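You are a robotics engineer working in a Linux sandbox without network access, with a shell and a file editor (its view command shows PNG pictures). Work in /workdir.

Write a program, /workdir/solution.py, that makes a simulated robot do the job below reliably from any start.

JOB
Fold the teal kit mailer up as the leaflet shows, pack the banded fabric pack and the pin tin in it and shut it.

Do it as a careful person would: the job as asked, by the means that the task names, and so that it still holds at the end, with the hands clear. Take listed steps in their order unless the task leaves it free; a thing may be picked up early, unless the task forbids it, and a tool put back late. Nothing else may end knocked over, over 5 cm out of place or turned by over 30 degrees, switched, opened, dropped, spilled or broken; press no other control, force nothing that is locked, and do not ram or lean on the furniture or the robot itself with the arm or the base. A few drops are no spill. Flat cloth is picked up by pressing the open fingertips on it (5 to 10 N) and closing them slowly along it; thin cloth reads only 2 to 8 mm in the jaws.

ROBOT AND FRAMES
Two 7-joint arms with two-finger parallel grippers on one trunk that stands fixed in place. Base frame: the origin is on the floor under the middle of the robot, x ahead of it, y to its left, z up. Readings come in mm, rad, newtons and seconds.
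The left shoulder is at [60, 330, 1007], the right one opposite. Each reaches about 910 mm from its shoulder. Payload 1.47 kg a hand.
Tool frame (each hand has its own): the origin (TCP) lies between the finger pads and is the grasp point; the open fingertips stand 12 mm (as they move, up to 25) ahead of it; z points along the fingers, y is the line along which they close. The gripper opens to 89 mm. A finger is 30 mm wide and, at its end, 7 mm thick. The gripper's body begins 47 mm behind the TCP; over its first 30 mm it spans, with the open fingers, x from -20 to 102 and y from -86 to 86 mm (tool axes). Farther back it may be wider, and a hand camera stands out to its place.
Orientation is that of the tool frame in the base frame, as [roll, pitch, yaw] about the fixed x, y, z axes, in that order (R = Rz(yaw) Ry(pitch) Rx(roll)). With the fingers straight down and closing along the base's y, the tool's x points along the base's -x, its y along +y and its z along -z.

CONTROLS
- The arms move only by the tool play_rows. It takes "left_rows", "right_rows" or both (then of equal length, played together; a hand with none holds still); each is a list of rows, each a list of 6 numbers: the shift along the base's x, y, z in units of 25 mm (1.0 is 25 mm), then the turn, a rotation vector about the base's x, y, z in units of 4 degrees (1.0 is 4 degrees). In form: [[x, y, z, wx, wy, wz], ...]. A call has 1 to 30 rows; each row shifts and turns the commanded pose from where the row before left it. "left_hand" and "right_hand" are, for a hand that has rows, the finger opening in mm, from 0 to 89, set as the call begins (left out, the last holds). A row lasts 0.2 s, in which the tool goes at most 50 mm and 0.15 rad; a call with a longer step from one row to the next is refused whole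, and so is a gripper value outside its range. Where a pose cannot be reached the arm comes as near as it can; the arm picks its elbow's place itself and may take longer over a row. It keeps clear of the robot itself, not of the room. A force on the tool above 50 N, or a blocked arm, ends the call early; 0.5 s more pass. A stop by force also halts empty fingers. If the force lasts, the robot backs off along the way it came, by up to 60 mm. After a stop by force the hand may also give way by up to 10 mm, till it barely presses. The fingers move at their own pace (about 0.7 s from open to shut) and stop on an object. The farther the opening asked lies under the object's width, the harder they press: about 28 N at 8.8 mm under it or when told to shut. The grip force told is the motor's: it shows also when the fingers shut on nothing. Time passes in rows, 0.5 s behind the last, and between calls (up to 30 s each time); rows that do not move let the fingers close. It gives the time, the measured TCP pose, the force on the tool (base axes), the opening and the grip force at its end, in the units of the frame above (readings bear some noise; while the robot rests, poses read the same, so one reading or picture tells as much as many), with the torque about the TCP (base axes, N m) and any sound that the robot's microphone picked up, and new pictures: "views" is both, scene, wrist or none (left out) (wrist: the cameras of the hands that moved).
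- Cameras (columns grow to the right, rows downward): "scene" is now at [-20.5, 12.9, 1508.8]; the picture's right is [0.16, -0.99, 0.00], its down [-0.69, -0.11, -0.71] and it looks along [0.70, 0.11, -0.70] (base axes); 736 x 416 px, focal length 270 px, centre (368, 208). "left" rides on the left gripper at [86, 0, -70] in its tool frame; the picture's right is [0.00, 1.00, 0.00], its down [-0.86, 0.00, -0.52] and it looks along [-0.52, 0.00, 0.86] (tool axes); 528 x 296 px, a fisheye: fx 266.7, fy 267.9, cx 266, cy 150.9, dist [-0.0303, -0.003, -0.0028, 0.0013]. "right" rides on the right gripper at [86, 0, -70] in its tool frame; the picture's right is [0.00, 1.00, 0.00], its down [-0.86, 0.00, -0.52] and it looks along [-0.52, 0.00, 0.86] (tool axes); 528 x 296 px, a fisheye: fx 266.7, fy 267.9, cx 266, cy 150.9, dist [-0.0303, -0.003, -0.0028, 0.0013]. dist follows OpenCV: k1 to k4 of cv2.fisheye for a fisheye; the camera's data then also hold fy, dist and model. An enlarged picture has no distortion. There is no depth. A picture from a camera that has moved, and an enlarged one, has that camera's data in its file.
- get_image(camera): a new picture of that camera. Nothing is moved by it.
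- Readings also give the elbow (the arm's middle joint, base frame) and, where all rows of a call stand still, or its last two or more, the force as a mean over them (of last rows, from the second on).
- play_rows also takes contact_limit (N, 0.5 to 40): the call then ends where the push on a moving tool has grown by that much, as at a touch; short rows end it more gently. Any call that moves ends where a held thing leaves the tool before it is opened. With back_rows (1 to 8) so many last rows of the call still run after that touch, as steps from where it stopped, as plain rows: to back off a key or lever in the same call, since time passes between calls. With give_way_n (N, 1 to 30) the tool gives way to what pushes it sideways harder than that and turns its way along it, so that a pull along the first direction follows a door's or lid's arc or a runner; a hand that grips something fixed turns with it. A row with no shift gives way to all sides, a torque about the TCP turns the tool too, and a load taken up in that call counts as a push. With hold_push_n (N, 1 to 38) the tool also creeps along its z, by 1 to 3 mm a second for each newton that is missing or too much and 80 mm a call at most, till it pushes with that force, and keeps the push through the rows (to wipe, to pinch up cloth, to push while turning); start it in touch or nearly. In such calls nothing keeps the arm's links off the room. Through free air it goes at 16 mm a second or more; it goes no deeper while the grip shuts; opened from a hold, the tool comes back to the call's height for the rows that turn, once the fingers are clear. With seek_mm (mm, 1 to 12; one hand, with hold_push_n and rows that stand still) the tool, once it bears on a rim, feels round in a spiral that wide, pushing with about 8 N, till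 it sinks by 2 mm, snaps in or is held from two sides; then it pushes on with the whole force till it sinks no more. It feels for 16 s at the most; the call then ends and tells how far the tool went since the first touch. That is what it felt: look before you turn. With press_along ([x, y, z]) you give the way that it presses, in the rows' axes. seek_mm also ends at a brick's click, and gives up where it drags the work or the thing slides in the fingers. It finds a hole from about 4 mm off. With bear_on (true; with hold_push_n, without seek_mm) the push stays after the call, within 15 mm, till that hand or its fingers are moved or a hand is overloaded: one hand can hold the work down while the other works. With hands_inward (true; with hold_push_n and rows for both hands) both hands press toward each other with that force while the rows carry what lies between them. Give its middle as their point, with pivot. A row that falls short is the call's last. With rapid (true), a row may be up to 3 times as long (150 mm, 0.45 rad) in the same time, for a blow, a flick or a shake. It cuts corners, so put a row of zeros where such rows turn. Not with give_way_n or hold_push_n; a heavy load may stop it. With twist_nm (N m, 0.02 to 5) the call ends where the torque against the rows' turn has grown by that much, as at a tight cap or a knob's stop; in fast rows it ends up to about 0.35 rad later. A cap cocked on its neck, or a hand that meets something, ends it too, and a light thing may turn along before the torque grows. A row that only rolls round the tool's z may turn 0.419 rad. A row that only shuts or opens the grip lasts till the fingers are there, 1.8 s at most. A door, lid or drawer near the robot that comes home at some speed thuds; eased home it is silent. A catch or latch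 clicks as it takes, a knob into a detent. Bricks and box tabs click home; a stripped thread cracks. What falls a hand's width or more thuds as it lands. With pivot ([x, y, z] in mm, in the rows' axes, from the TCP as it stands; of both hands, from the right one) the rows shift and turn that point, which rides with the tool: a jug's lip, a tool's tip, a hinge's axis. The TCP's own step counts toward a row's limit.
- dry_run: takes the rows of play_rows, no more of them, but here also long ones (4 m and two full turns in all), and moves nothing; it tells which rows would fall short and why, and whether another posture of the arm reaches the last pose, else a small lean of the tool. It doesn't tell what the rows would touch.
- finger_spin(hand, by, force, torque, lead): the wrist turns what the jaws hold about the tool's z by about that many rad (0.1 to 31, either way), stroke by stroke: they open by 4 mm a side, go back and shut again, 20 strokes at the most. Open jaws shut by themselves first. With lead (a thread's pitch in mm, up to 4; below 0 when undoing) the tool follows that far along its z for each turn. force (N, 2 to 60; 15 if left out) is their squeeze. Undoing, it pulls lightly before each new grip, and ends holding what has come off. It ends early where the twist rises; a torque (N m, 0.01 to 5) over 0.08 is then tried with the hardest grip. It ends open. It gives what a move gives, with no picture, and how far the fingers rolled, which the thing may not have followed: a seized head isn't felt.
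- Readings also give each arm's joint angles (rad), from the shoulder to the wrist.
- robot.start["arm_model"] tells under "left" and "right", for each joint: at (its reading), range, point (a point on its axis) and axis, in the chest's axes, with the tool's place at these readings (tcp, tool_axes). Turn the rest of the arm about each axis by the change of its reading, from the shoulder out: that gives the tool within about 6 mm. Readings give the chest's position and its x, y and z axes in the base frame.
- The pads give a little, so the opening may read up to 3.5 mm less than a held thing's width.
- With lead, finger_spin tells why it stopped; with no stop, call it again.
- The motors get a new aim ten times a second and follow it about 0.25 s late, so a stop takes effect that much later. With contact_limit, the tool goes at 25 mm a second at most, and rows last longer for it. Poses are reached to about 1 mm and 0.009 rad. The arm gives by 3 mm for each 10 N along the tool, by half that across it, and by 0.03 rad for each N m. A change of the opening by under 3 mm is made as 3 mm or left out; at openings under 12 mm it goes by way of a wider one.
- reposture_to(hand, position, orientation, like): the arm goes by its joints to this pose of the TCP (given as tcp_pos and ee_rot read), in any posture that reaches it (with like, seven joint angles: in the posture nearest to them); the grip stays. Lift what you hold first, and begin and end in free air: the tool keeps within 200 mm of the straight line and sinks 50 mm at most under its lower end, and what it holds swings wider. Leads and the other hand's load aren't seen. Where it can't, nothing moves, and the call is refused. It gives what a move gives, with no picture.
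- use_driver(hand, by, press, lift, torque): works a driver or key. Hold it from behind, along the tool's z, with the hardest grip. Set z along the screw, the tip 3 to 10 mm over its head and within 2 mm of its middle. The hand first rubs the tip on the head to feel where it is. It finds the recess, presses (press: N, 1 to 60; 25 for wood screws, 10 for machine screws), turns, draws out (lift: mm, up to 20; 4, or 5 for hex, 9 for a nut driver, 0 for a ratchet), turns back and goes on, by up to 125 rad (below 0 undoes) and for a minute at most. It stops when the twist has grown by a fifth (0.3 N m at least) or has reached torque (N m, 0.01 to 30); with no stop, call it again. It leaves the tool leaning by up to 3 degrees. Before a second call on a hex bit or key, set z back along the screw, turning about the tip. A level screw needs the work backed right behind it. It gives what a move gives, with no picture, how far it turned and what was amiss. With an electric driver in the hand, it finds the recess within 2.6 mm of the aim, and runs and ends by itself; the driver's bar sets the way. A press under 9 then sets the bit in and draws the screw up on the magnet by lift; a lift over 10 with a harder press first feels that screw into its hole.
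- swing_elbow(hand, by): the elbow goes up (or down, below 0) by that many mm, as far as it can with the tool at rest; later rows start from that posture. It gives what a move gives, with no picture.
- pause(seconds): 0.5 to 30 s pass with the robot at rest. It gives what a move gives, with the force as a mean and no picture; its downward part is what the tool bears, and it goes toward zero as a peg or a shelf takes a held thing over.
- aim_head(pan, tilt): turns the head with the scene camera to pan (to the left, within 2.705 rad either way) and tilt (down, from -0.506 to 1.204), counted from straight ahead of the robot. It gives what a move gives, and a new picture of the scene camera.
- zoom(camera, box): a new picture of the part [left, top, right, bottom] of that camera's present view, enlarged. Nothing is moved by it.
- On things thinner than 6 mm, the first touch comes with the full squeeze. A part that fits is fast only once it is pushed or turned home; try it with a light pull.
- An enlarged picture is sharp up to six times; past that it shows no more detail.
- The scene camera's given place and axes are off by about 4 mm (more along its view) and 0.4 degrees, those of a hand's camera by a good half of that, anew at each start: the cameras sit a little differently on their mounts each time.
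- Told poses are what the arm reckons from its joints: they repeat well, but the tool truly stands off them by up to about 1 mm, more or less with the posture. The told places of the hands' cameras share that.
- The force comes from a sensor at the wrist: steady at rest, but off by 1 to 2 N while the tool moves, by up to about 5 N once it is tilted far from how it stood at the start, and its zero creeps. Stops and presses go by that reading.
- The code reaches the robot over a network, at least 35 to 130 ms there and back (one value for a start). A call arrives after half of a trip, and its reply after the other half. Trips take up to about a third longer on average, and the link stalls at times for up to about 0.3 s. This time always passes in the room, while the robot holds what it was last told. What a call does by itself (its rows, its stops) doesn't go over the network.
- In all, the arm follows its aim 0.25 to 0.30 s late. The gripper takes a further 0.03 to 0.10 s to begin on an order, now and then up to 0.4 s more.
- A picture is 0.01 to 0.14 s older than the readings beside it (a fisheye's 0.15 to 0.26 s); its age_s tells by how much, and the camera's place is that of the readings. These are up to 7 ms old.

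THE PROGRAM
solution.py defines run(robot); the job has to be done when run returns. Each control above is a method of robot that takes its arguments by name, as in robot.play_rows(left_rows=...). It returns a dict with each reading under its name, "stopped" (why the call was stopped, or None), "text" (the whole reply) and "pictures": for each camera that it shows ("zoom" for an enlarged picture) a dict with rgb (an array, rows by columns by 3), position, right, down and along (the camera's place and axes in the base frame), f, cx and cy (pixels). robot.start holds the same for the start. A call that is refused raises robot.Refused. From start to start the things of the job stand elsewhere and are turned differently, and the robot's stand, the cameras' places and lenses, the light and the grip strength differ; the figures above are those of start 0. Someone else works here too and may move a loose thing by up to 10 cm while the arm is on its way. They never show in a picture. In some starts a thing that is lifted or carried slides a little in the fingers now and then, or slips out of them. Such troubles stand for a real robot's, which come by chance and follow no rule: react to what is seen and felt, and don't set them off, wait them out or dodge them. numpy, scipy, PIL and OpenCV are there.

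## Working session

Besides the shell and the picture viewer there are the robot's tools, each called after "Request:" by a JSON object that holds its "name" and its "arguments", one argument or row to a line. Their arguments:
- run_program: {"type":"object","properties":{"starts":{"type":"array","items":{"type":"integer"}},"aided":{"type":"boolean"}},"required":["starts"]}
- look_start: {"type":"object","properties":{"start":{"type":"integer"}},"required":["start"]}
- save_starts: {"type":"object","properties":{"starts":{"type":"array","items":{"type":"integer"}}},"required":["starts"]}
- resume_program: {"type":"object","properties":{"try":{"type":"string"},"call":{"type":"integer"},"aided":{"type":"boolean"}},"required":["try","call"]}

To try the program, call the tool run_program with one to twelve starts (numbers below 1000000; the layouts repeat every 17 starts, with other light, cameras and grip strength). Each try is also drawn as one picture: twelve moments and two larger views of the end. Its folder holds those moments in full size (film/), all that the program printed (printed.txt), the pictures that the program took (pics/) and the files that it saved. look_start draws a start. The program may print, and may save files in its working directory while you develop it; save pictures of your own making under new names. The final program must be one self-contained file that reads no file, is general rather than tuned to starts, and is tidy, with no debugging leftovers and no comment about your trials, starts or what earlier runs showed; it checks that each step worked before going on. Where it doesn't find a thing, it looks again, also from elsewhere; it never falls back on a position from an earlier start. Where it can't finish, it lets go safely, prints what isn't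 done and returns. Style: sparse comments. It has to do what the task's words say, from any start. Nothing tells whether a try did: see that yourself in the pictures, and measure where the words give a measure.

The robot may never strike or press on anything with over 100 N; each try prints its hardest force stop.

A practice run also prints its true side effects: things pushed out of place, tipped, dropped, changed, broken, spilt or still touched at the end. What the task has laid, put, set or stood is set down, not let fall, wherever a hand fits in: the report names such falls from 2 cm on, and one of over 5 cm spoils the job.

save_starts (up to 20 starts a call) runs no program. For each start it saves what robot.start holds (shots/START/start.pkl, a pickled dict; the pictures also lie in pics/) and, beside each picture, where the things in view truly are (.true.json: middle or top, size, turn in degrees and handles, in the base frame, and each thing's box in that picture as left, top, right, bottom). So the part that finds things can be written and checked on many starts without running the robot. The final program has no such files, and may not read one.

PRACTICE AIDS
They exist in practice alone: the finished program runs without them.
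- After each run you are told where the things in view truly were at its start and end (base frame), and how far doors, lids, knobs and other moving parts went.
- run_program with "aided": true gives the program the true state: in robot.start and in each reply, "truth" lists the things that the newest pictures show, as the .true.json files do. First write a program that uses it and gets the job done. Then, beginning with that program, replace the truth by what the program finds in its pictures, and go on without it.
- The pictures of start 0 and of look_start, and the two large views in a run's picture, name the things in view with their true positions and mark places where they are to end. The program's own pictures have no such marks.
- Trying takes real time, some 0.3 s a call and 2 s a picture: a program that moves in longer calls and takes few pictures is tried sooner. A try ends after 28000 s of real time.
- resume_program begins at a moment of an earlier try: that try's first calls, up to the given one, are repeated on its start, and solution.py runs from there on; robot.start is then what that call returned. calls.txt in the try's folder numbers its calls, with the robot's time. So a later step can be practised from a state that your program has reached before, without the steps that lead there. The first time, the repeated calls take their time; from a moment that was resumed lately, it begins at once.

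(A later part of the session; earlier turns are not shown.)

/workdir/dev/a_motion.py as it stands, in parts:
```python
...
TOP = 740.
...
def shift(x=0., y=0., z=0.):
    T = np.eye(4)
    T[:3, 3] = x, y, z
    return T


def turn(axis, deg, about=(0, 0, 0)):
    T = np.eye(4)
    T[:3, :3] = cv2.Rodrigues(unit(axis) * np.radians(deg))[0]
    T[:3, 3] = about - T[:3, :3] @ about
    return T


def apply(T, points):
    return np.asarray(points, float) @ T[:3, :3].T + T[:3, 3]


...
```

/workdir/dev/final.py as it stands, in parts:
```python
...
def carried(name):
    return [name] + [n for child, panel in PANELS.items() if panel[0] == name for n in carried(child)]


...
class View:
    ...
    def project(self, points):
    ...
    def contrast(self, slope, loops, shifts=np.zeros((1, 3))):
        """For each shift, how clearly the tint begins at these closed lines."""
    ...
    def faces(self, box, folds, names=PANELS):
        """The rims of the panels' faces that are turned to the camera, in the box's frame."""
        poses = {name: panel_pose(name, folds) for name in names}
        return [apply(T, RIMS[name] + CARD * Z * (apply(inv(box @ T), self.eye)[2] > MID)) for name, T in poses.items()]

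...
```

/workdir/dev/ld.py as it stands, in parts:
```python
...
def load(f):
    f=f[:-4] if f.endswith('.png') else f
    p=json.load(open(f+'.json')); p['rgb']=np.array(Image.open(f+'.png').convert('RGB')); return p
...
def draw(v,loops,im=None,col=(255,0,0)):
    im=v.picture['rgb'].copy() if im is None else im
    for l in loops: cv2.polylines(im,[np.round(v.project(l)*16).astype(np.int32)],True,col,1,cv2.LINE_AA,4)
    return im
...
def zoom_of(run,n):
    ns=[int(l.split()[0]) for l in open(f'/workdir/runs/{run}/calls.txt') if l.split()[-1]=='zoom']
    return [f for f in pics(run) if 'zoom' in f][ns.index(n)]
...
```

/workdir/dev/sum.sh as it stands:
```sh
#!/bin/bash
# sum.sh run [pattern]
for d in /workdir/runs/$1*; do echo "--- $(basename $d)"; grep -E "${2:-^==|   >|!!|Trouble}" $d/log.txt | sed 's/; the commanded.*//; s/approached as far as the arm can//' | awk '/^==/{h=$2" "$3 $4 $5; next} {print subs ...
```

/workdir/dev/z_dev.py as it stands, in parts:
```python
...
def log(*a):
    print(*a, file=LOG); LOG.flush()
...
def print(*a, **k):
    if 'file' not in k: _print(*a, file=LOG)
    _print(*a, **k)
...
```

Request:
{"name": "run_program", "arguments": {
  "starts": [0,8,13],
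  "aided": true
}}

```text
start 0: the program ran to its end; ended at 911 s after 404 calls; force stops 0; side effects: none; picture: runs/048_start0/film.png
truly, at the start (base frame, mm): teal kit mailer middle [599.0, 100.0, 741.0], turned -86.0 degrees; banded fabric pack middle [642.0, 407.0, 749.0], turned -108.0 degrees; teal kit mailer inside top [603.0, 100.0, 743.0], turned -86.0 degrees; pin tin middle [687.0, -251.0, 749.0], turned -109.0 degrees; teal kit mailer left front ear middle [505.0, 204.0, 741.0], turned to -0.0 degrees (shut 90.0, open 0.0); teal kit mailer left inner wall middle [586.0, 289.0, 741.0], turned to 0.0 degrees (shut 90.0, open 0.0); teal kit mailer left wall top middle [589.0, 255.0, 741.0], turned to 0.0 degrees (shut 90.0, open 0.0); teal kit mailer left outer wall middle [591.0, 220.0, 741.0], turned to -0.0 degrees (shut 90.0, open 0.0); teal kit mailer front wall middle [511.0, 94.0, 741.0], turned to 0.0 degrees (shut 90.0, open 0.0); teal kit mailer left back ear middle [678.0, 216.0, 741.0], turned to 0.0 degrees (shut 90.0, open 0.0); teal kit mailer back wall middle [687.0, 106.0, 741.0], turned to -0.0 degrees (shut 90.0, open 0.0); teal kit mailer right front ear middle [520.0, -15.0, 741.0], turned to -0.0 degrees (shut 90.0, open 0.0); teal kit mailer left lid wing middle [767.0, 212.0, 741.0], turned to 0.0 degrees (shut 90.0, open 0.0); teal kit mailer right outer wall middle [607.0, -20.0, 741.0], turned to -0.0 degrees (shut 90.0, open 0.0)
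truly, at the end (base frame, mm): teal kit mailer middle [518.0, 0.0, 741.0], turned -91.0 degrees; banded fabric pack middle [520.0, 30.0, 752.0], turned 179.0 degrees; teal kit mailer inside top [522.0, 0.0, 743.0], turned -91.0 degrees; pin tin middle [525.0, -36.0, 752.0], turned 0.0 degrees; teal kit mailer right wall top middle [518.0, -85.0, 804.0], turned to 93.0 degrees (shut 90.0, open 0.0); teal kit mailer left wall top middle [519.0, 85.0, 805.0], turned to 85.0 degrees (shut 90.0, open 0.0); teal kit mailer right front ear middle [486.0, -85.0, 772.0], turned to 89.5 degrees (shut 90.0, open 0.0); teal kit mailer left front ear middle [487.0, 86.0, 772.0], turned to 89.5 degrees (shut 90.0, open 0.0); teal kit mailer right outer wall middle [518.0, -88.0, 773.0], turned to 89.6 degrees (shut 90.0, open 0.0); teal kit mailer left outer wall middle [519.0, 89.0, 773.0], turned to 89.6 degrees (shut 90.0, open 0.0); teal kit mailer right inner wall middle [518.0, -81.0, 773.0], turned to 86.3 degrees (shut 90.0, open 0.0); teal kit mailer left inner wall middle [519.0, 82.0, 774.0], turned to 94.3 degrees (shut 90.0, open 0.0); teal kit mailer right lid wing middle [519.0, -73.0, 780.0], turned to 98.2 degrees (shut 90.0, open 0.0); teal kit mailer left lid wing middle [520.0, 74.0, 780.0], turned to 97.8 degrees (shut 90.0, open 0.0); teal kit mailer right back ear middle [549.0, -85.0, 771.0], turned to 89.5 degrees (shut 90.0, open 0.0); teal kit mailer left back ear middle [550.0, 85.0, 771.0], turned to 89.5 degrees (shut 90.0, open 0.0)
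truly, parts that move: teal kit mailer left front ear turns from 90 (shut) to 0 (open) degrees: -0 at the start, -7.5 to 155.3 on the way, 89.5 at the end; teal kit mailer left inner wall turns from 90 (shut) to 0 (open) degrees: 0 at the start, -0.1 to 109.5 on the way, 94.3 at the end; teal kit mailer left wall top turns from 90 (shut) to 0 (open) degrees: 0 at the start, 0 to 86.1 on the way, 85 at the end; teal kit mailer left outer wall turns from 90 (shut) to 0 (open) degrees: -0 at the start, -0 to 90.5 on the way, 89.6 at the end; teal kit mailer front wall turns from 90 (shut) to 0 (open) degrees: 0 at the start, 0 to 138.6 on the way, 89.4 at the end; teal kit mailer left back ear turns from 90 (shut) to 0 (open) degrees: 0 at the start, -40.6 to 148.9 on the way, 89.5 at the end; teal kit mailer back wall turns from 90 (shut) to 0 (open) degrees: -0 at the start, -0.2 to 150.8 on the way, 90.9 at the end; teal kit mailer right front ear turns from 90 (shut) to 0 (open) degrees: -0 at the start, -7.5 to 154.2 on the way, 89.5 at the end
Trouble: the lid does not stay shut
Trouble: the lid does not stay shut
Trouble: the lid does not stay shut
Not done: shut the lid

start 8: the program ran to its end; ended at 805 s after 366 calls; force stops 0; side effects: none; picture: runs/048_start8/film.png
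truly, at the start (base frame, mm): teal kit mailer middle [511.0, 30.0, 741.0], turned -69.0 degrees; banded fabric pack middle [550.0, 365.0, 749.0], turned -146.0 degrees; teal kit mailer inside top [515.0, 32.0, 743.0], turned -69.0 degrees; pin tin middle [645.0, -233.0, 749.0], turned -73.0 degrees; teal kit mailer right front ear middle [469.0, -103.0, 741.0], turned to -0.0 degrees (shut 90.0, open 0.0); teal kit mailer left inner wall middle [443.0, 207.0, 741.0], turned to 0.0 degrees (shut 90.0, open 0.0); teal kit mailer left wall top middle [455.0, 175.0, 741.0], turned to 0.0 degrees (shut 90.0, open 0.0); teal kit mailer left outer wall middle [468.0, 143.0, 741.0], turned to -0.0 degrees (shut 90.0, open 0.0); teal kit mailer right outer wall middle [554.0, -82.0, 741.0], turned to -0.0 degrees (shut 90.0, open 0.0); teal kit mailer right wall top middle [566.0, -114.0, 741.0], turned to 0.0 degrees (shut 90.0, open 0.0); teal kit mailer left back ear middle [552.0, 164.0, 741.0], turned to 0.0 degrees (shut 90.0, open 0.0); teal kit mailer front wall middle [429.0, -1.0, 741.0], turned to 0.0 degrees (shut 90.0, open 0.0); teal kit mailer right inner wall middle [579.0, -146.0, 741.0], turned to 0.0 degrees (shut 90.0, open 0.0); teal kit mailer left front ear middle [391.0, 102.0, 741.0], turned to -0.0 degrees (shut 90.0, open 0.0); teal kit mailer left lid wing middle [638.0, 187.0, 741.0], turned to 0.0 degrees (shut 90.0, open 0.0); teal kit mailer right back ear middle [631.0, -41.0, 741.0], turned to 0.0 degrees (shut 90.0, open 0.0)
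truly, at the end (base frame, mm): teal kit mailer middle [480.0, 1.0, 741.0], turned -90.0 degrees; banded fabric pack middle [485.0, 31.0, 752.0], turned -180.0 degrees; teal kit mailer inside top [484.0, 1.0, 743.0], turned -90.0 degrees; pin tin middle [483.0, -35.0, 752.0], turned 0.0 degrees; teal kit mailer left lid wing middle [515.0, 75.0, 860.0], turned to 99.1 degrees (shut 90.0, open 0.0); teal kit mailer right lid wing middle [515.0, -72.0, 860.0], turned to 99.2 degrees (shut 90.0, open 0.0); teal kit mailer left wall top middle [480.0, 86.0, 804.0], turned to 92.6 degrees (shut 90.0, open 0.0); teal kit mailer right wall top middle [480.0, -84.0, 804.0], turned to 91.5 degrees (shut 90.0, open 0.0); teal kit mailer left front ear middle [449.0, 86.0, 772.0], turned to 89.5 degrees (shut 90.0, open 0.0); teal kit mailer right front ear middle [449.0, -84.0, 772.0], turned to 89.5 degrees (shut 90.0, open 0.0); teal kit mailer left outer wall middle [480.0, 90.0, 773.0], turned to 89.6 degrees (shut 90.0, open 0.0); teal kit mailer right outer wall middle [480.0, -87.0, 773.0], turned to 89.6 degrees (shut 90.0, open 0.0); teal kit mailer left inner wall middle [480.0, 83.0, 773.0], turned to 86.8 degrees (shut 90.0, open 0.0); teal kit mailer right inner wall middle [480.0, -80.0, 773.0], turned to 87.9 degrees (shut 90.0, open 0.0); teal kit mailer left back ear middle [512.0, 86.0, 772.0], turned to 89.5 degrees (shut 90.0, open 0.0); teal kit mailer right back ear middle [512.0, -84.0, 772.0], turned to 89.5 degrees (shut 90.0, open 0.0)
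truly, parts that move: teal kit mailer right front ear turns from 90 (shut) to 0 (open) degrees: -0 at the start, -5.6 to 153.3 on the way, 89.5 at the end; teal kit mailer left inner wall turns from 90 (shut) to 0 (open) degrees: 0 at the start, 0 to 107.7 on the way, 86.8 at the end; teal kit mailer left wall top turns from 90 (shut) to 0 (open) degrees: 0 at the start, 0 to 94 on the way, 92.6 at the end; teal kit mailer left outer wall turns from 90 (shut) to 0 (open) degrees: -0 at the start, -0 to 90.4 on the way, 89.6 at the end; teal kit mailer right outer wall turns from 90 (shut) to 0 (open) degrees: -0 at the start, -0.1 to 90.4 on the way, 89.6 at the end; teal kit mailer right wall top turns from 90 (shut) to 0 (open) degrees: 0 at the start, -0.6 to 98.7 on the way, 91.5 at the end; teal kit mailer left back ear turns from 90 (shut) to 0 (open) degrees: 0 at the start, -40.7 to 154.1 on the way, 89.5 at the end; teal kit mailer front wall turns from 90 (shut) to 0 (open) degrees: 0 at the start, 0 to 137.6 on the way, 89.6 at the end
Trouble: the right wing does not stay folded
Trouble: the right wing does not stay folded
Trouble: the right wing does not stay folded
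Not done: fold the right wing, fold the tuck flap, shut the lid

start 13: the program ran to its end; ended at 870 s after 390 calls; force stops 0; side effects: none; picture: runs/048_start13/film.png
truly, at the start (base frame, mm): teal kit mailer middle [611.0, 1.0, 741.0], turned -20.0 degrees; banded fabric pack middle [554.0, 414.0, 749.0], turned 41.0 degrees; teal kit mailer inside top [613.0, 4.0, 743.0], turned -20.0 degrees; pin tin middle [644.0, -218.0, 749.0], turned -93.0 degrees; teal kit mailer left inner wall middle [434.0, 66.0, 741.0], turned to 0.0 degrees (shut 90.0, open 0.0); teal kit mailer left back ear middle [538.0, 120.0, 741.0], turned to 0.0 degrees (shut 90.0, open 0.0); teal kit mailer left wall top middle [466.0, 54.0, 741.0], turned to 0.0 degrees (shut 90.0, open 0.0); teal kit mailer left lid wing middle [578.0, 199.0, 741.0], turned to 0.0 degrees (shut 90.0, open 0.0); teal kit mailer left outer wall middle [499.0, 42.0, 741.0], turned to -0.0 degrees (shut 90.0, open 0.0); teal kit mailer left front ear middle [478.0, -43.0, 741.0], turned to -0.0 degrees (shut 90.0, open 0.0); teal kit mailer back wall middle [642.0, 83.0, 741.0], turned to -0.0 degrees (shut 90.0, open 0.0); teal kit mailer lid middle [672.0, 164.0, 741.0], turned to -0.0 degrees (shut 90.0, open 0.0); teal kit mailer tuck flap middle [700.0, 242.0, 741.0], turned to -0.0 degrees (shut 90.0, open 0.0); teal kit mailer front wall middle [581.0, -82.0, 741.0], turned to 0.0 degrees (shut 90.0, open 0.0); teal kit mailer right lid wing middle [766.0, 130.0, 741.0], turned to 0.0 degrees (shut 90.0, open 0.0)
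truly, at the end (base frame, mm): teal kit mailer middle [482.0, 0.0, 741.0], turned -90.0 degrees; banded fabric pack middle [486.0, 31.0, 752.0], turned 0.0 degrees; teal kit mailer inside top [486.0, 0.0, 743.0], turned -90.0 degrees; pin tin middle [483.0, -36.0, 752.0], turned 0.0 degrees; teal kit mailer right lid wing middle [515.0, -74.0, 860.0], turned to 98.8 degrees (shut 90.0, open 0.0); teal kit mailer left lid wing middle [516.0, 73.0, 860.0], turned to 98.5 degrees (shut 90.0, open 0.0); teal kit mailer right wall top middle [481.0, -85.0, 804.0], turned to 92.8 degrees (shut 90.0, open 0.0); teal kit mailer left wall top middle [482.0, 85.0, 804.0], turned to 92.5 degrees (shut 90.0, open 0.0); teal kit mailer left front ear middle [450.0, 85.0, 772.0], turned to 89.5 degrees (shut 90.0, open 0.0); teal kit mailer right front ear middle [450.0, -85.0, 772.0], turned to 89.5 degrees (shut 90.0, open 0.0); teal kit mailer right outer wall middle [481.0, -89.0, 773.0], turned to 89.6 degrees (shut 90.0, open 0.0); teal kit mailer left outer wall middle [482.0, 88.0, 773.0], turned to 89.6 degrees (shut 90.0, open 0.0); teal kit mailer right inner wall middle [481.0, -81.0, 773.0], turned to 86.5 degrees (shut 90.0, open 0.0); teal kit mailer left inner wall middle [482.0, 81.0, 773.0], turned to 86.8 degrees (shut 90.0, open 0.0); teal kit mailer right back ear middle [513.0, -85.0, 772.0], turned to 89.5 degrees (shut 90.0, open 0.0); teal kit mailer left back ear middle [514.0, 85.0, 772.0], turned to 89.5 degrees (shut 90.0, open 0.0)
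truly, parts that move: teal kit mailer left inner wall turns from 90 (shut) to 0 (open) degrees: 0 at the start, -0.1 to 109.6 on the way, 86.8 at the end; teal kit mailer left back ear turns from 90 (shut) to 0 (open) degrees: 0 at the start, -41.3 to 153.9 on the way, 89.5 at the end; teal kit mailer left wall top turns from 90 (shut) to 0 (open) degrees: 0 at the start, -0.1 to 94 on the way, 92.5 at the end; teal kit mailer left lid wing turns from 90 (shut) to 0 (open) degrees: 0 at the start, -0.1 to 165.5 on the way, 98.5 at the end; teal kit mailer left outer wall turns from 90 (shut) to 0 (open) degrees: -0 at the start, -0 to 90.4 on the way, 89.6 at the end; teal kit mailer left front ear turns from 90 (shut) to 0 (open) degrees: -0 at the start, -5.8 to 153.2 on the way, 89.5 at the end; teal kit mailer back wall turns from 90 (shut) to 0 (open) degrees: -0 at the start, -0.2 to 151.1 on the way, 89.8 at the end; teal kit mailer lid turns from 90 (shut) to 0 (open) degrees: -0 at the start, -1.7 to 10.9 on the way, 0 at the end
Trouble: the right wing does not stay folded
Trouble: the right wing does not stay folded
Trouble: the right wing does not stay folded
Not done: fold the right wing, fold the tuck flap, shut the lid
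```

```bash
cd /workdir; dev/sum.sh 048_start0 | sed -n '/fold_front/,$p' | sed -E 's/ (l|r)(bear|fear|out|top|inn)=[-0-9]+//g' | cut -c1-150; dev/sum.sh 048_start8 | tail -9 | sed -E 's/ (l|r)(bear|fear|out|top|inn)=[-0-9]+//g'| cut -c1-150
```

```text
#58 fold_front()    > #61 box [496.5   1.9] -0.4 err [-0.5  0.9] -0.4 est  | 
      > #75 box [499.5   1.4] 0.6 err [-1.5  1.4] -0.4 est fro=82 | fro=82
#75 raise_back()    > #78 box [499.5   0.9] 0.6 err [-1.5  0.9] -0.4 est fro=82 | fro=82
   #103 t253 raise_back.leave r p[ 508. -212.  807.] F[-1.  0.  0.] w72.1   !! stopped in row 3 (right hand): the held thing left the tool
      > #105 box [506.5  -1.8] 0.9 err [-0.5  1.2] -0.1 est bac=68 | 
#105 crease_back()    > #108 box [506.   -2.8] 0.7 err [-1.   0.2] -0.3 est bac=68 | 
   #118 t320 crease_back.leave r p[ 509. -220.  816.] F[-1. -0.  1.] w72.1   !! stopped in row 3 (right hand): the held thing left the tool
      > #120 box [504.   -1.3] 1.6 err [-1.   1.7] -0.4 est bac=90 |
#120 fold_ears('right',)    > #123 box [504.   -1.9] 1.7 err [-1.   1.1] -0.3 est fro=79 |
      > #143 box [507.   -0.9] -0.5 err [-1.   0.1] -0.5 est fro=82 bac=77 |
#143 fold_ears('left',)    > #146 box [507.   -0.9] -0.5 err [-1.   0.1] -0.5 est fro=82 |
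      > #166 box [508.   -0.4] -0.2 err [-1.   0.6] -0.2 est fro=82 bac=75 |
#166 right_back()    > #168 box [508.   -0.4] -0.2 err [-1.   0.6] -0.2 est bac=75 |
      > #170 box [508.   -0.4] -0.2 err [-1.   0.6] -0.2 est fro=82 |
      > #182 box [508.   -0.8] -0.5 err [-1.   0.2] -0.5 est bac=87 |
#182 roll_side('left',)    > #185 box [508.   -0.8] -0.5 err [-1.   0.2] -0.5 est fro=82 |
   #208 t504 roll_side.press l p[509.  82. 830.] F[-8.  5. 24.] w0.0   !! heard: click, click
#214 roll_side('right',)    > #217 box [507.4   1. ] 0.2 err [-1.6  2. ] 0.2 est fro=88 |
   #231 t553 _run_code.roll_side r p[509. -68. 800.] F[-2. -1.  2.] w46.9   !! stopped in row 4 (right hand): the held thing left the tool
   #232 t555 _run_code.roll_side r p[508. -72. 790.] F[-0.  0.  2.] w40.1   !! stopped in row 4 (right hand): the held thing left the tool
   #233 t556 _run_code.roll_side r p[508. -77. 779.] F[-1.  0.  2.] w30.3   !! stopped in row 4 (right hand): the held thing left the tool
   #235 t561 roll_side.press r p[510. -85. 772.] F[ -6. -10.  29.] w9.5   !! heard: click, click
#246 pack('left',)    > #250 fabric pack [528.6 470.6] 59.9 err [ 0.6 -0.4] -0.1
      > #252 fabric pack [528.6 470.1] 59.9 err [ 0.6 -0.9] -0.1
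      > #256 box [505.5  -2.1] 0.0 err [-1.5 -0.1] 0.0 est  |
#264 pack('right',)    > #268 pin tin [ 525.5 -467.4] -60.1 err [-2.5  1.6] -0.1
      > #270 pin tin [ 525.5 -467.4] -60.1 err [-2.5  1.6] -0.1
      > #274 box [506.5  -2.1] 0.0 err [-1.5 -0.1] 0.0 est  |
#282 fold_wing('left',)    > #284 box [506.5  -2.1] 0.0 err [-1.5 -0.1] 0.0 est  |
      > #300 box [506.   -2.1] -0.3 err [-2.  -0.1] -0.3 est lid=-1 lwin=98 | lwin=98
#300 fold_wing('right',)    > #302 box [506.   -2.1] -0.6 err [-2.  -0.1] -0.6 est  | lwin=98
      > #318 box [508.5  -1.5] -1.0 err [-1.5 -0.5] 0.0 est lid=0 rwin=98 | lwin=98 rwin=98
#318 fold_tuck()    > #319 box [508.5  -1.6] -1.3 err [-1.5 -0.6] -0.3 est  | lwin=98 rwin=98
      > #335 box [513.    0.6] -1.7 err [-1.   0.6] -0.7 est lid=-1 tuc=110 | lwin=98 rwin=98
#335 shut_lid()    > #337 box [513.    0.2] -2.0 err [-1.   0.2] -1.0 est  | lwin=98 rwin=98
      > #352 box [514.5   0.3] -1.7 err [-1.5  0.3] -0.7 est lid=41 | lwin=98 rwin=98
   Trouble: the lid does not stay shut
      > #360 box [514.5   0.8] -1.4 err [-1.5  0.8] -0.4 est  | lwin=98 rwin=98
      > #375 box [516.   -0.2] -1.4 err [-1.  -0.2] -0.4 est lid=41 | lwin=98 rwin=98
   Trouble: the lid does not stay shut
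      > #383 box [516.   -0.2] -1.4 err [-1.  -0.2] -0.4 est  | lwin=98 rwin=98
      > #398 box [517.5   0.3] -0.7 err [-0.5  0.3] 0.3 est lid=41 | lwin=98 rwin=98
   Trouble: the lid does not stay shut
#294 fold_wing('right',)    > #296 box [476.5   0.7] 0.3 err [-0.5 -0.3] 0.3 est  | lwin=99
      > #312 box [477.    0.7] 0.3 err [-1.  -0.3] 0.3 est lid=39 rwin=81 | lwin=99 rwin=97
   Trouble: the right wing does not stay folded
      > #320 box [477.5   1.2] 0.0 err [-0.5  0.2] 0.0 est  | lwin=99 rwin=97
      > #336 box [478.5   1.1] 0.0 err [-0.5  0.1] 0.0 est lid=40 rwin=14 | lwin=99 rwin=99
   Trouble: the right wing does not stay folded
      > #344 box [478.5   1.1] 0.0 err [-0.5  0.1] 0.0 est  | lwin=99 rwin=99
      > #360 box [479.5   1.1] -0.3 err [-0.5  0.1] -0.3 est lid=39 rwin=81 | lwin=99 rwin=99
   Trouble: the right wing does not stay folded
```

View /workdir/runs/048_start0/film.png

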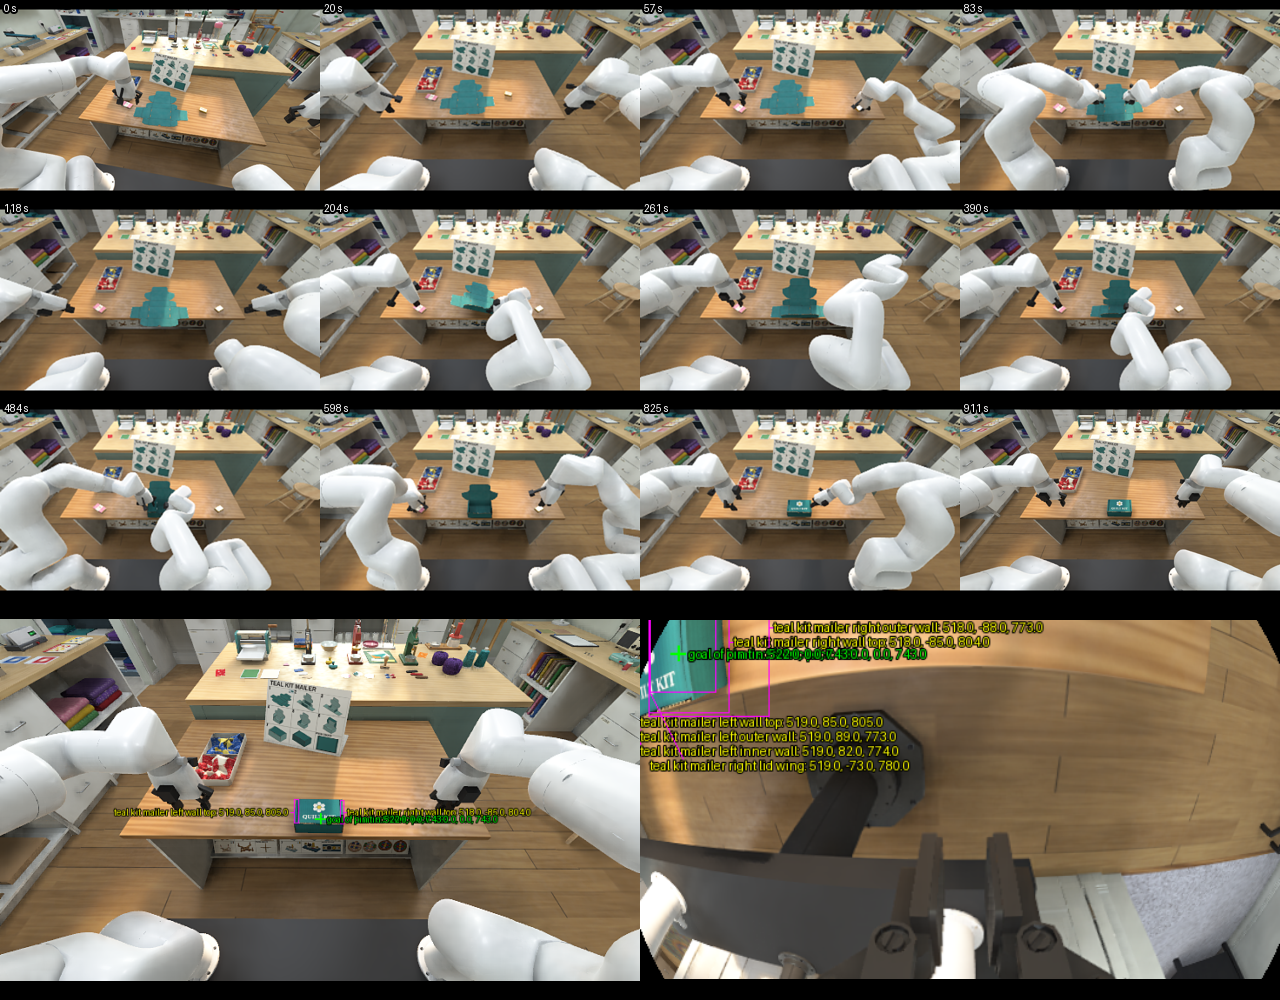

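```bash
cd /workdir/dev; cat >> ld.py <<'EOF'
import ast
def state_of(run,n):
    out=None
    for l in open(f'/workdir/runs/{run}/log.txt'):
        if l.startswith('STATE'):
            m,k,d=ast.literal_eval(l[6:])
            if m<n: out=d
    return out
def case(run,n,**more):
    d=state_of(run,n); v=View(load(zoom_of(run,n)),np.array(d['correction']))
    l=[l for l in open(f'/workdir/runs/{run}/log.txt') if f'> #{n} box' in l][0]
    x,y=map(float,l.split('[')[1].split(']')[0].split()); a=float(l.split(']')[1].split()[0])
    return v,shift(x,y,TOP)@turn(Z,a),{**d['folds'],**{k.replace('_',' '):x for k,x in more.items()}}
EOF
cat > t1.py <<'EOF'
from ld import *
ims=[]
for run,n,more,name in (('048_start8',312,dict(right_wing=99),'lid'),('048_start0',335,dict(tuck=56),'tuck'),('048_start0',352,dict(tuck=90,lid=90),'lid')):
    v,box,f=case(run,n,**more)
    slope=v.slope(teal,1.6,box[:3,3])
    print(name,[round(100*v.contrast(slope,[apply(box,l) for l in v.faces(box,{**f,name:a},carried(name))])[0]) for a in range(-10,111,3)])
    c=v.project(box[:3,3]).astype(int)
    im=v.picture['rgb'][max(0,c[1]-260):c[1]+70,c[0]-130:c[0]+130]; im2=draw(v,[apply(box,l) for l in v.faces(box,f)])[max(0,c[1]-260):c[1]+70,c[0]-130:c[0]+130]
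    ims+=[cv2.resize(i,(330,420),interpolation=cv2.INTER_CUBIC) for i in (im,im2)]
Image.fromarray(np.hstack(ims)).save('/tmp/m.png')
EOF
python3 t1.py
```

```text
lid [1, 3, 5, 14, 4, 6, 3, 3, 1, -1, -2, -2, -2, -2, -3, -4, -2, 8, -3, -2, -5, -5, -5, -4, -4, -3, -4, -4, -3, -3, -1, 0, -2, -2, -2, -3, -5, -6, -7, -7, -6]
tuck [-12, -12, -11, -11, -10, -10, -9, -9, -9, -9, -8, -8, -9, -9, -10, -11, -11, 16, 13, 24, 45, 45, 45, 46, 46, 47, 47, 47, 47, 47, 47, 47, 47, 47, 47, 46, 46, 46, 46, 45, 45]
lid [-6, -6, -6, -6, -5, -5, -5, -5, -8, -4, -3, -5, -4, -5, -5, -5, -1, 24, 14, 11, 11, 11, 10, 8, 8, 9, 9, 13, 9, 13, 8, 10, 10, 6, 18, 9, 7, 7, 8, 9, 9]
```

View /tmp/m.png

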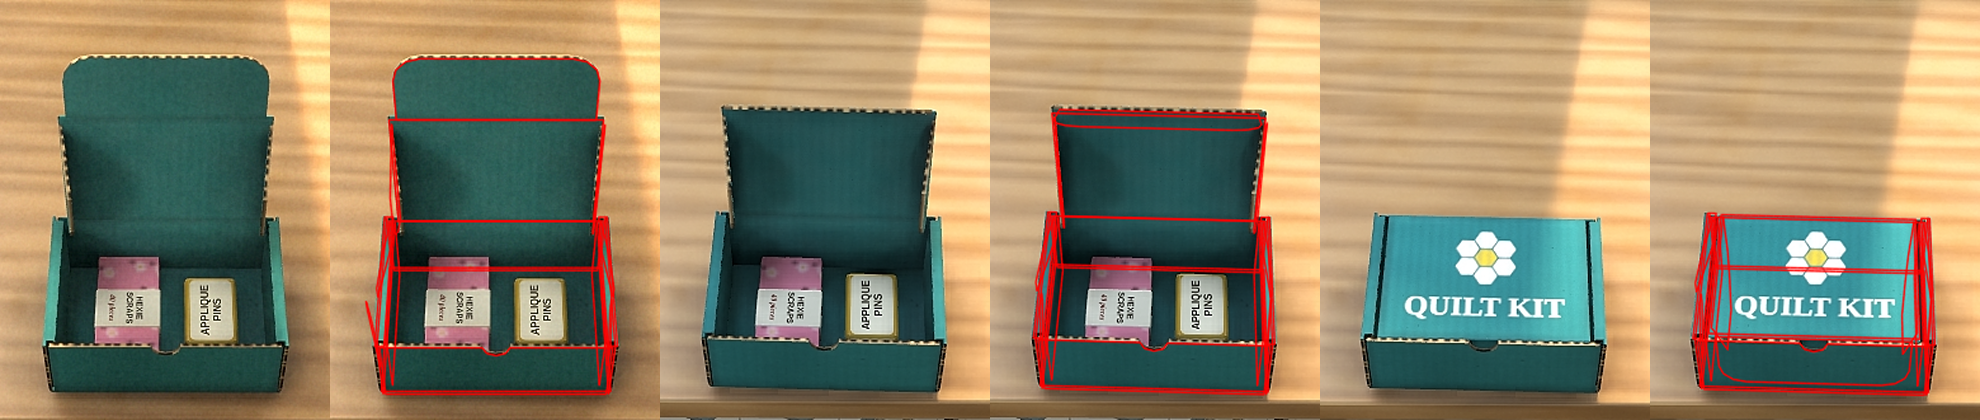

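```bash
cd /workdir/dev; ls; wc -l a_motion.py b_blank.py c_vision.py d_poses.py e_job.py z_dev.py; cat a_motion.py b_blank.py
```

```text
a_motion.py
b_blank.py
build.sh
c_vision.py
clear.py
core.py
d_poses.py
dbg.py
e_job.py
final.py
ld.py
lib.py
mk.sh
mont.py
old
ov.py
st.py
steps.py
sum.sh
t1.py
t_crop.py
t_items.py
vis.py
vision.py
z_dev.py
  195 a_motion.py
   35 b_blank.py
  115 c_vision.py
   80 d_poses.py
  411 e_job.py
   87 z_dev.py
  923 total
"""Folds the teal kit mailer, packs the fabric pack and the pin tin in it and shuts it.

Lengths are in mm and angles in degrees. Poses are 4x4 matrices.
"""
from collections import namedtuple
from contextlib import suppress

import cv2
import numpy as np
from scipy.optimize import least_squares
from scipy.spatial.transform import Rotation

L, R = 'left', 'right'
SIDE, OTHER = {L: 1, R: -1}, {L: R, R: L}
X, Y, Z = np.eye(3)
inv = np.linalg.inv
TOP = 740.


class Trouble(Exception):
    pass


def check(good, complaint):
    if not good:
        raise Trouble(complaint)


def vec(*a):
    return np.array(a, float)


def unit(a):
    return a / np.linalg.norm(a)


def sin(deg):
    return np.sin(np.radians(deg))


def cos(deg):
    return np.cos(np.radians(deg))


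def span(a, b, step):
    return np.linspace(a, b, max(1, int(np.ceil(abs(b - a) / step))) + 1)[1:]


def shift(x=0., y=0., z=0.):
    T = np.eye(4)
    T[:3, 3] = x, y, z
    return T


def turn(axis, deg, about=(0, 0, 0)):
    T = np.eye(4)
    T[:3, :3] = cv2.Rodrigues(unit(axis) * np.radians(deg))[0]
    T[:3, 3] = about - T[:3, :3] @ about
    return T


def apply(T, points):
    return np.asarray(points, float) @ T[:3, :3].T + T[:3, 3]


def yaw(T):
    return np.degrees(np.arctan2(T[1, 0], T[0, 0]))


def gap(a, b):
    return np.linalg.norm((a - b)[:3, 3])


# The hands

FINGERTIP = np.array([(x, y, 24.6) for x in (-15, 15) for y in (-4.5, 4.5)]
                     + [(x, y, 17) for x in (-11, 11) for y in (-13, 13)])


def tip(opening):
    return float(np.interp(opening, [0, 20, 40, 60, 75, 89], [24.6, 25, 24.1, 21, 17.2, 12]))


def tool(point, along, camera, at=(0, 0, 0)):
    """Pose with the fingers along `along`, the camera to the side `camera` and the tool point `at` on `point`."""
    z = unit(along)
    x = unit(camera - z * np.dot(camera, z))
    T = np.eye(4)
    T[:3, :3] = np.column_stack([x, np.cross(z, x), z])
    T[:3, 3] = point - T[:3, :3] @ at
    return T


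def against(point, normal, along, camera):
    """Pose of the shut fingers, their tip over `point` and just touching the face with this outward normal."""
    T = tool(point, along, camera, tip(0) * Z)
    return shift(*-normal * ((apply(T, FINGERTIP) - point) @ normal).min()) @ T


def sided(T, hand):
    """A pose written for the left hand, mirrored when it is for the right one."""
    mirror = np.diag([1., SIDE[hand], 1, 1])
    return mirror @ T @ mirror


def backed(pose, mm):
    return pose @ shift(z=-mm)


def rows_between(a, b, step):
    way, twist = (b - a)[:3, 3], Rotation.from_matrix(b[:3, :3] @ a[:3, :3].T).as_rotvec()
    count = max(1, int(np.ceil(max(np.linalg.norm(way) / step, np.linalg.norm(twist) / .13) - 1e-6)))
    return [(np.r_[way / 25, np.degrees(twist) / 4] / count).tolist()] * count


class Rig:
    def __init__(self, robot):
        self.robot, self.now, self.clicks = robot, dict(robot.start), 0
        self.aim = {hand: self.pose(hand) for hand in SIDE}

    def call(self, name, **args):
        try:
            reply = getattr(self.robot, name)(**args)
        except self.robot.Refused as why:
            raise Trouble(f'{name} was refused: {why}') from None
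        self.now.update(reply)
        self.clicks += sum(line.count('click') for line in reply['text'].splitlines() if 'heard' in line)
        return reply

    def pose(self, hand):
        T = shift(*self.now[hand + '_tcp_pos'])
        T[:3, :3] = Rotation.from_euler('xyz', self.now[hand + '_ee_rot']).as_matrix()
        return T

    def force(self, hand):
        return np.array(self.now[hand + '_wrist_force'])

    def width(self, hand):
        return self.now[hand + '_gripper_width']

    def move(self, paths, step=40, grip=None, rest=0, may_stop=False, **options):
        """Plays {hand: poses}; tells whether the robot stopped early, which is trouble unless `may_stop`."""
        grip = grip or {}
        rows = {hand: [] for hand in {**paths, **grip}}
        for hand, path in paths.items():
            for goal in np.reshape(path, (-1, 4, 4)):
                rows[hand] += rows_between(self.aim[hand], goal, step)
                self.aim[hand] = goal
        count = max(1, max(map(len, rows.values())) + rest)
        for i in range(0, count, 30):
            args = {hand + '_rows': (r + [[0.] * 6] * count)[i:min(count, i + 30)] for hand, r in rows.items()}
            args.update({hand + '_hand': float(w) for hand, w in grip.items() if i == 0})
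            reply = self.call('play_rows', **args, **options)
            short = 'out of reach' in reply['text']
            if reply['stopped'] or short:
                self.aim.update({hand: self.pose(hand) for hand in rows})
                check(not short, 'a pose is out of reach')
                check(may_stop, reply['stopped'])
                return True
        return False

    def go(self, hand, path, grip=None, **options):
        return self.move({hand: path}, grip=None if grip is None else {hand: grip}, **options)

    def grip(self, hand, opening):
        self.move({}, grip={hand: opening}, rest=3, may_stop=True)
        return self.width(hand)

    def press(self, hand, newtons, along=-Z, rest=6, **options):
        self.go(hand, self.aim[hand], hold_push_n=newtons, press_along=along.tolist(), rest=rest, **options)
        self.aim[hand] = self.pose(hand)

    def ease(self, ways):
        """Takes pressing hands off by {hand: shift}; only in free air does the aim equal the pose again."""
        self.move({hand: shift(*way) @ self.aim[hand] for hand, way in ways.items()}, step=12, may_stop=True)
        self.aim.update({hand: self.pose(hand) for hand in ways})

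    def park(self, hand, roll=0):
        """Goes by the joints to the hand's own side, with the camera turned outward by `roll`."""
        s = SIDE[hand]
        goal = sided(tool(vec(400, 360, TOP + 240), -Z, vec(cos(roll), sin(roll), 0)), hand)
        self.call('reposture_to', hand=hand, position=goal[:3, 3].tolist(),
                  orientation=Rotation.from_matrix(goal[:3, :3]).as_euler('xyz').tolist(),
                  like=[.3 * s, -.4, -.4 * s, 2.4, -.2 * s, 1.1, float(s * np.radians(roll))])
        self.aim[hand] = goal if gap(goal, self.pose(hand)) < 3 else self.pose(hand)

    def leave(self, hand, opening=None, back=60, roll=0):
        if opening:
            self.grip(hand, opening)
        away = backed(self.aim[hand], back)
        self.go(hand, [away, shift(0, SIDE[hand] * 60, max(0, TOP + 170 - away[2, 3])) @ away], may_stop=True)
        self.park(hand, roll)

    def wait(self, seconds):
        self.call('pause', seconds=seconds)


# The blank in its own frame: x to the lid, y to the left, z up from the table. Each panel is given
# with its parent, a point and the direction of its crease, and its outline.
CARD, MID = 3., 1.5
HALF_DEEP, HIGH, TUCK_CREASE = 56.5, 63.1, 229.1


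def both(half):
    return half + [(u, -v) for u, v in half[::-1]]


PANELS = {
    'base': (None, None, None, both([(-56.5, 88.3), (56.5, 88.3)])),
    'front': ('base', (-56.5, 0), Y, both([(-109.5, 0), (-112.4, 7.1), (-119.5, 10), (-119.5, 85), (-56.5, 85)])),
    'back': ('base', (56.5, 0), -Y, both([(56.5, 85), (119.6, 85)])),
    'lid': ('back', (119.6, 0), -Y, both([(119.6, 77.3), (229.1, 77.3)])),
    'tuck': ('lid', (229.1, 0), -Y, both([(229.1, 72), (266, 72), (276, 69.3), (283.3, 62), (286, 52)])),
}
for _hand, _s in SIDE.items():
    for _name, _parent, _v, _outline in (
            ('front ear', 'front', 85, [(-59, 85), (-117, 85), (-116, 112), (-102, 137), (-59, 137)]),
            ('back ear', 'back', 85, [(59, 85), (117, 85), (116, 112), (102, 137), (59, 137)]),
            ('outer', 'base', 88.3, [(-57.7, 88.3), (57.7, 88.3), (57.7, 151.4), (-57.7, 151.4)]),
            ('top', _hand + ' outer', 151.4, [(-57.7, 151.4), (57.7, 151.4), (57.7, 158.2), (-57.7, 158.2)]),
            ('inner', _hand + ' top', 158.2, [(-53.7, 158.2), (53.7, 158.2), (51, 220.2), (-51, 220.2)]),
            ('wing', 'lid', 77.3, [(120.5, 77.3), (135, 102), (150, 116), (170, 130), (206, 130), (223, 77.3)])):
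        PANELS[f'{_hand} {_name}'] = (_parent, (0, _s * _v), _s * X, [(u, _s * v) for u, v in _outline])


def panel_pose(name, folds):
    parent, point, axis, _ = PANELS[name]
    if parent is None:
        return np.eye(4)
    return panel_pose(parent, folds) @ turn(axis, folds.get(name, 0), (*point, MID))
```

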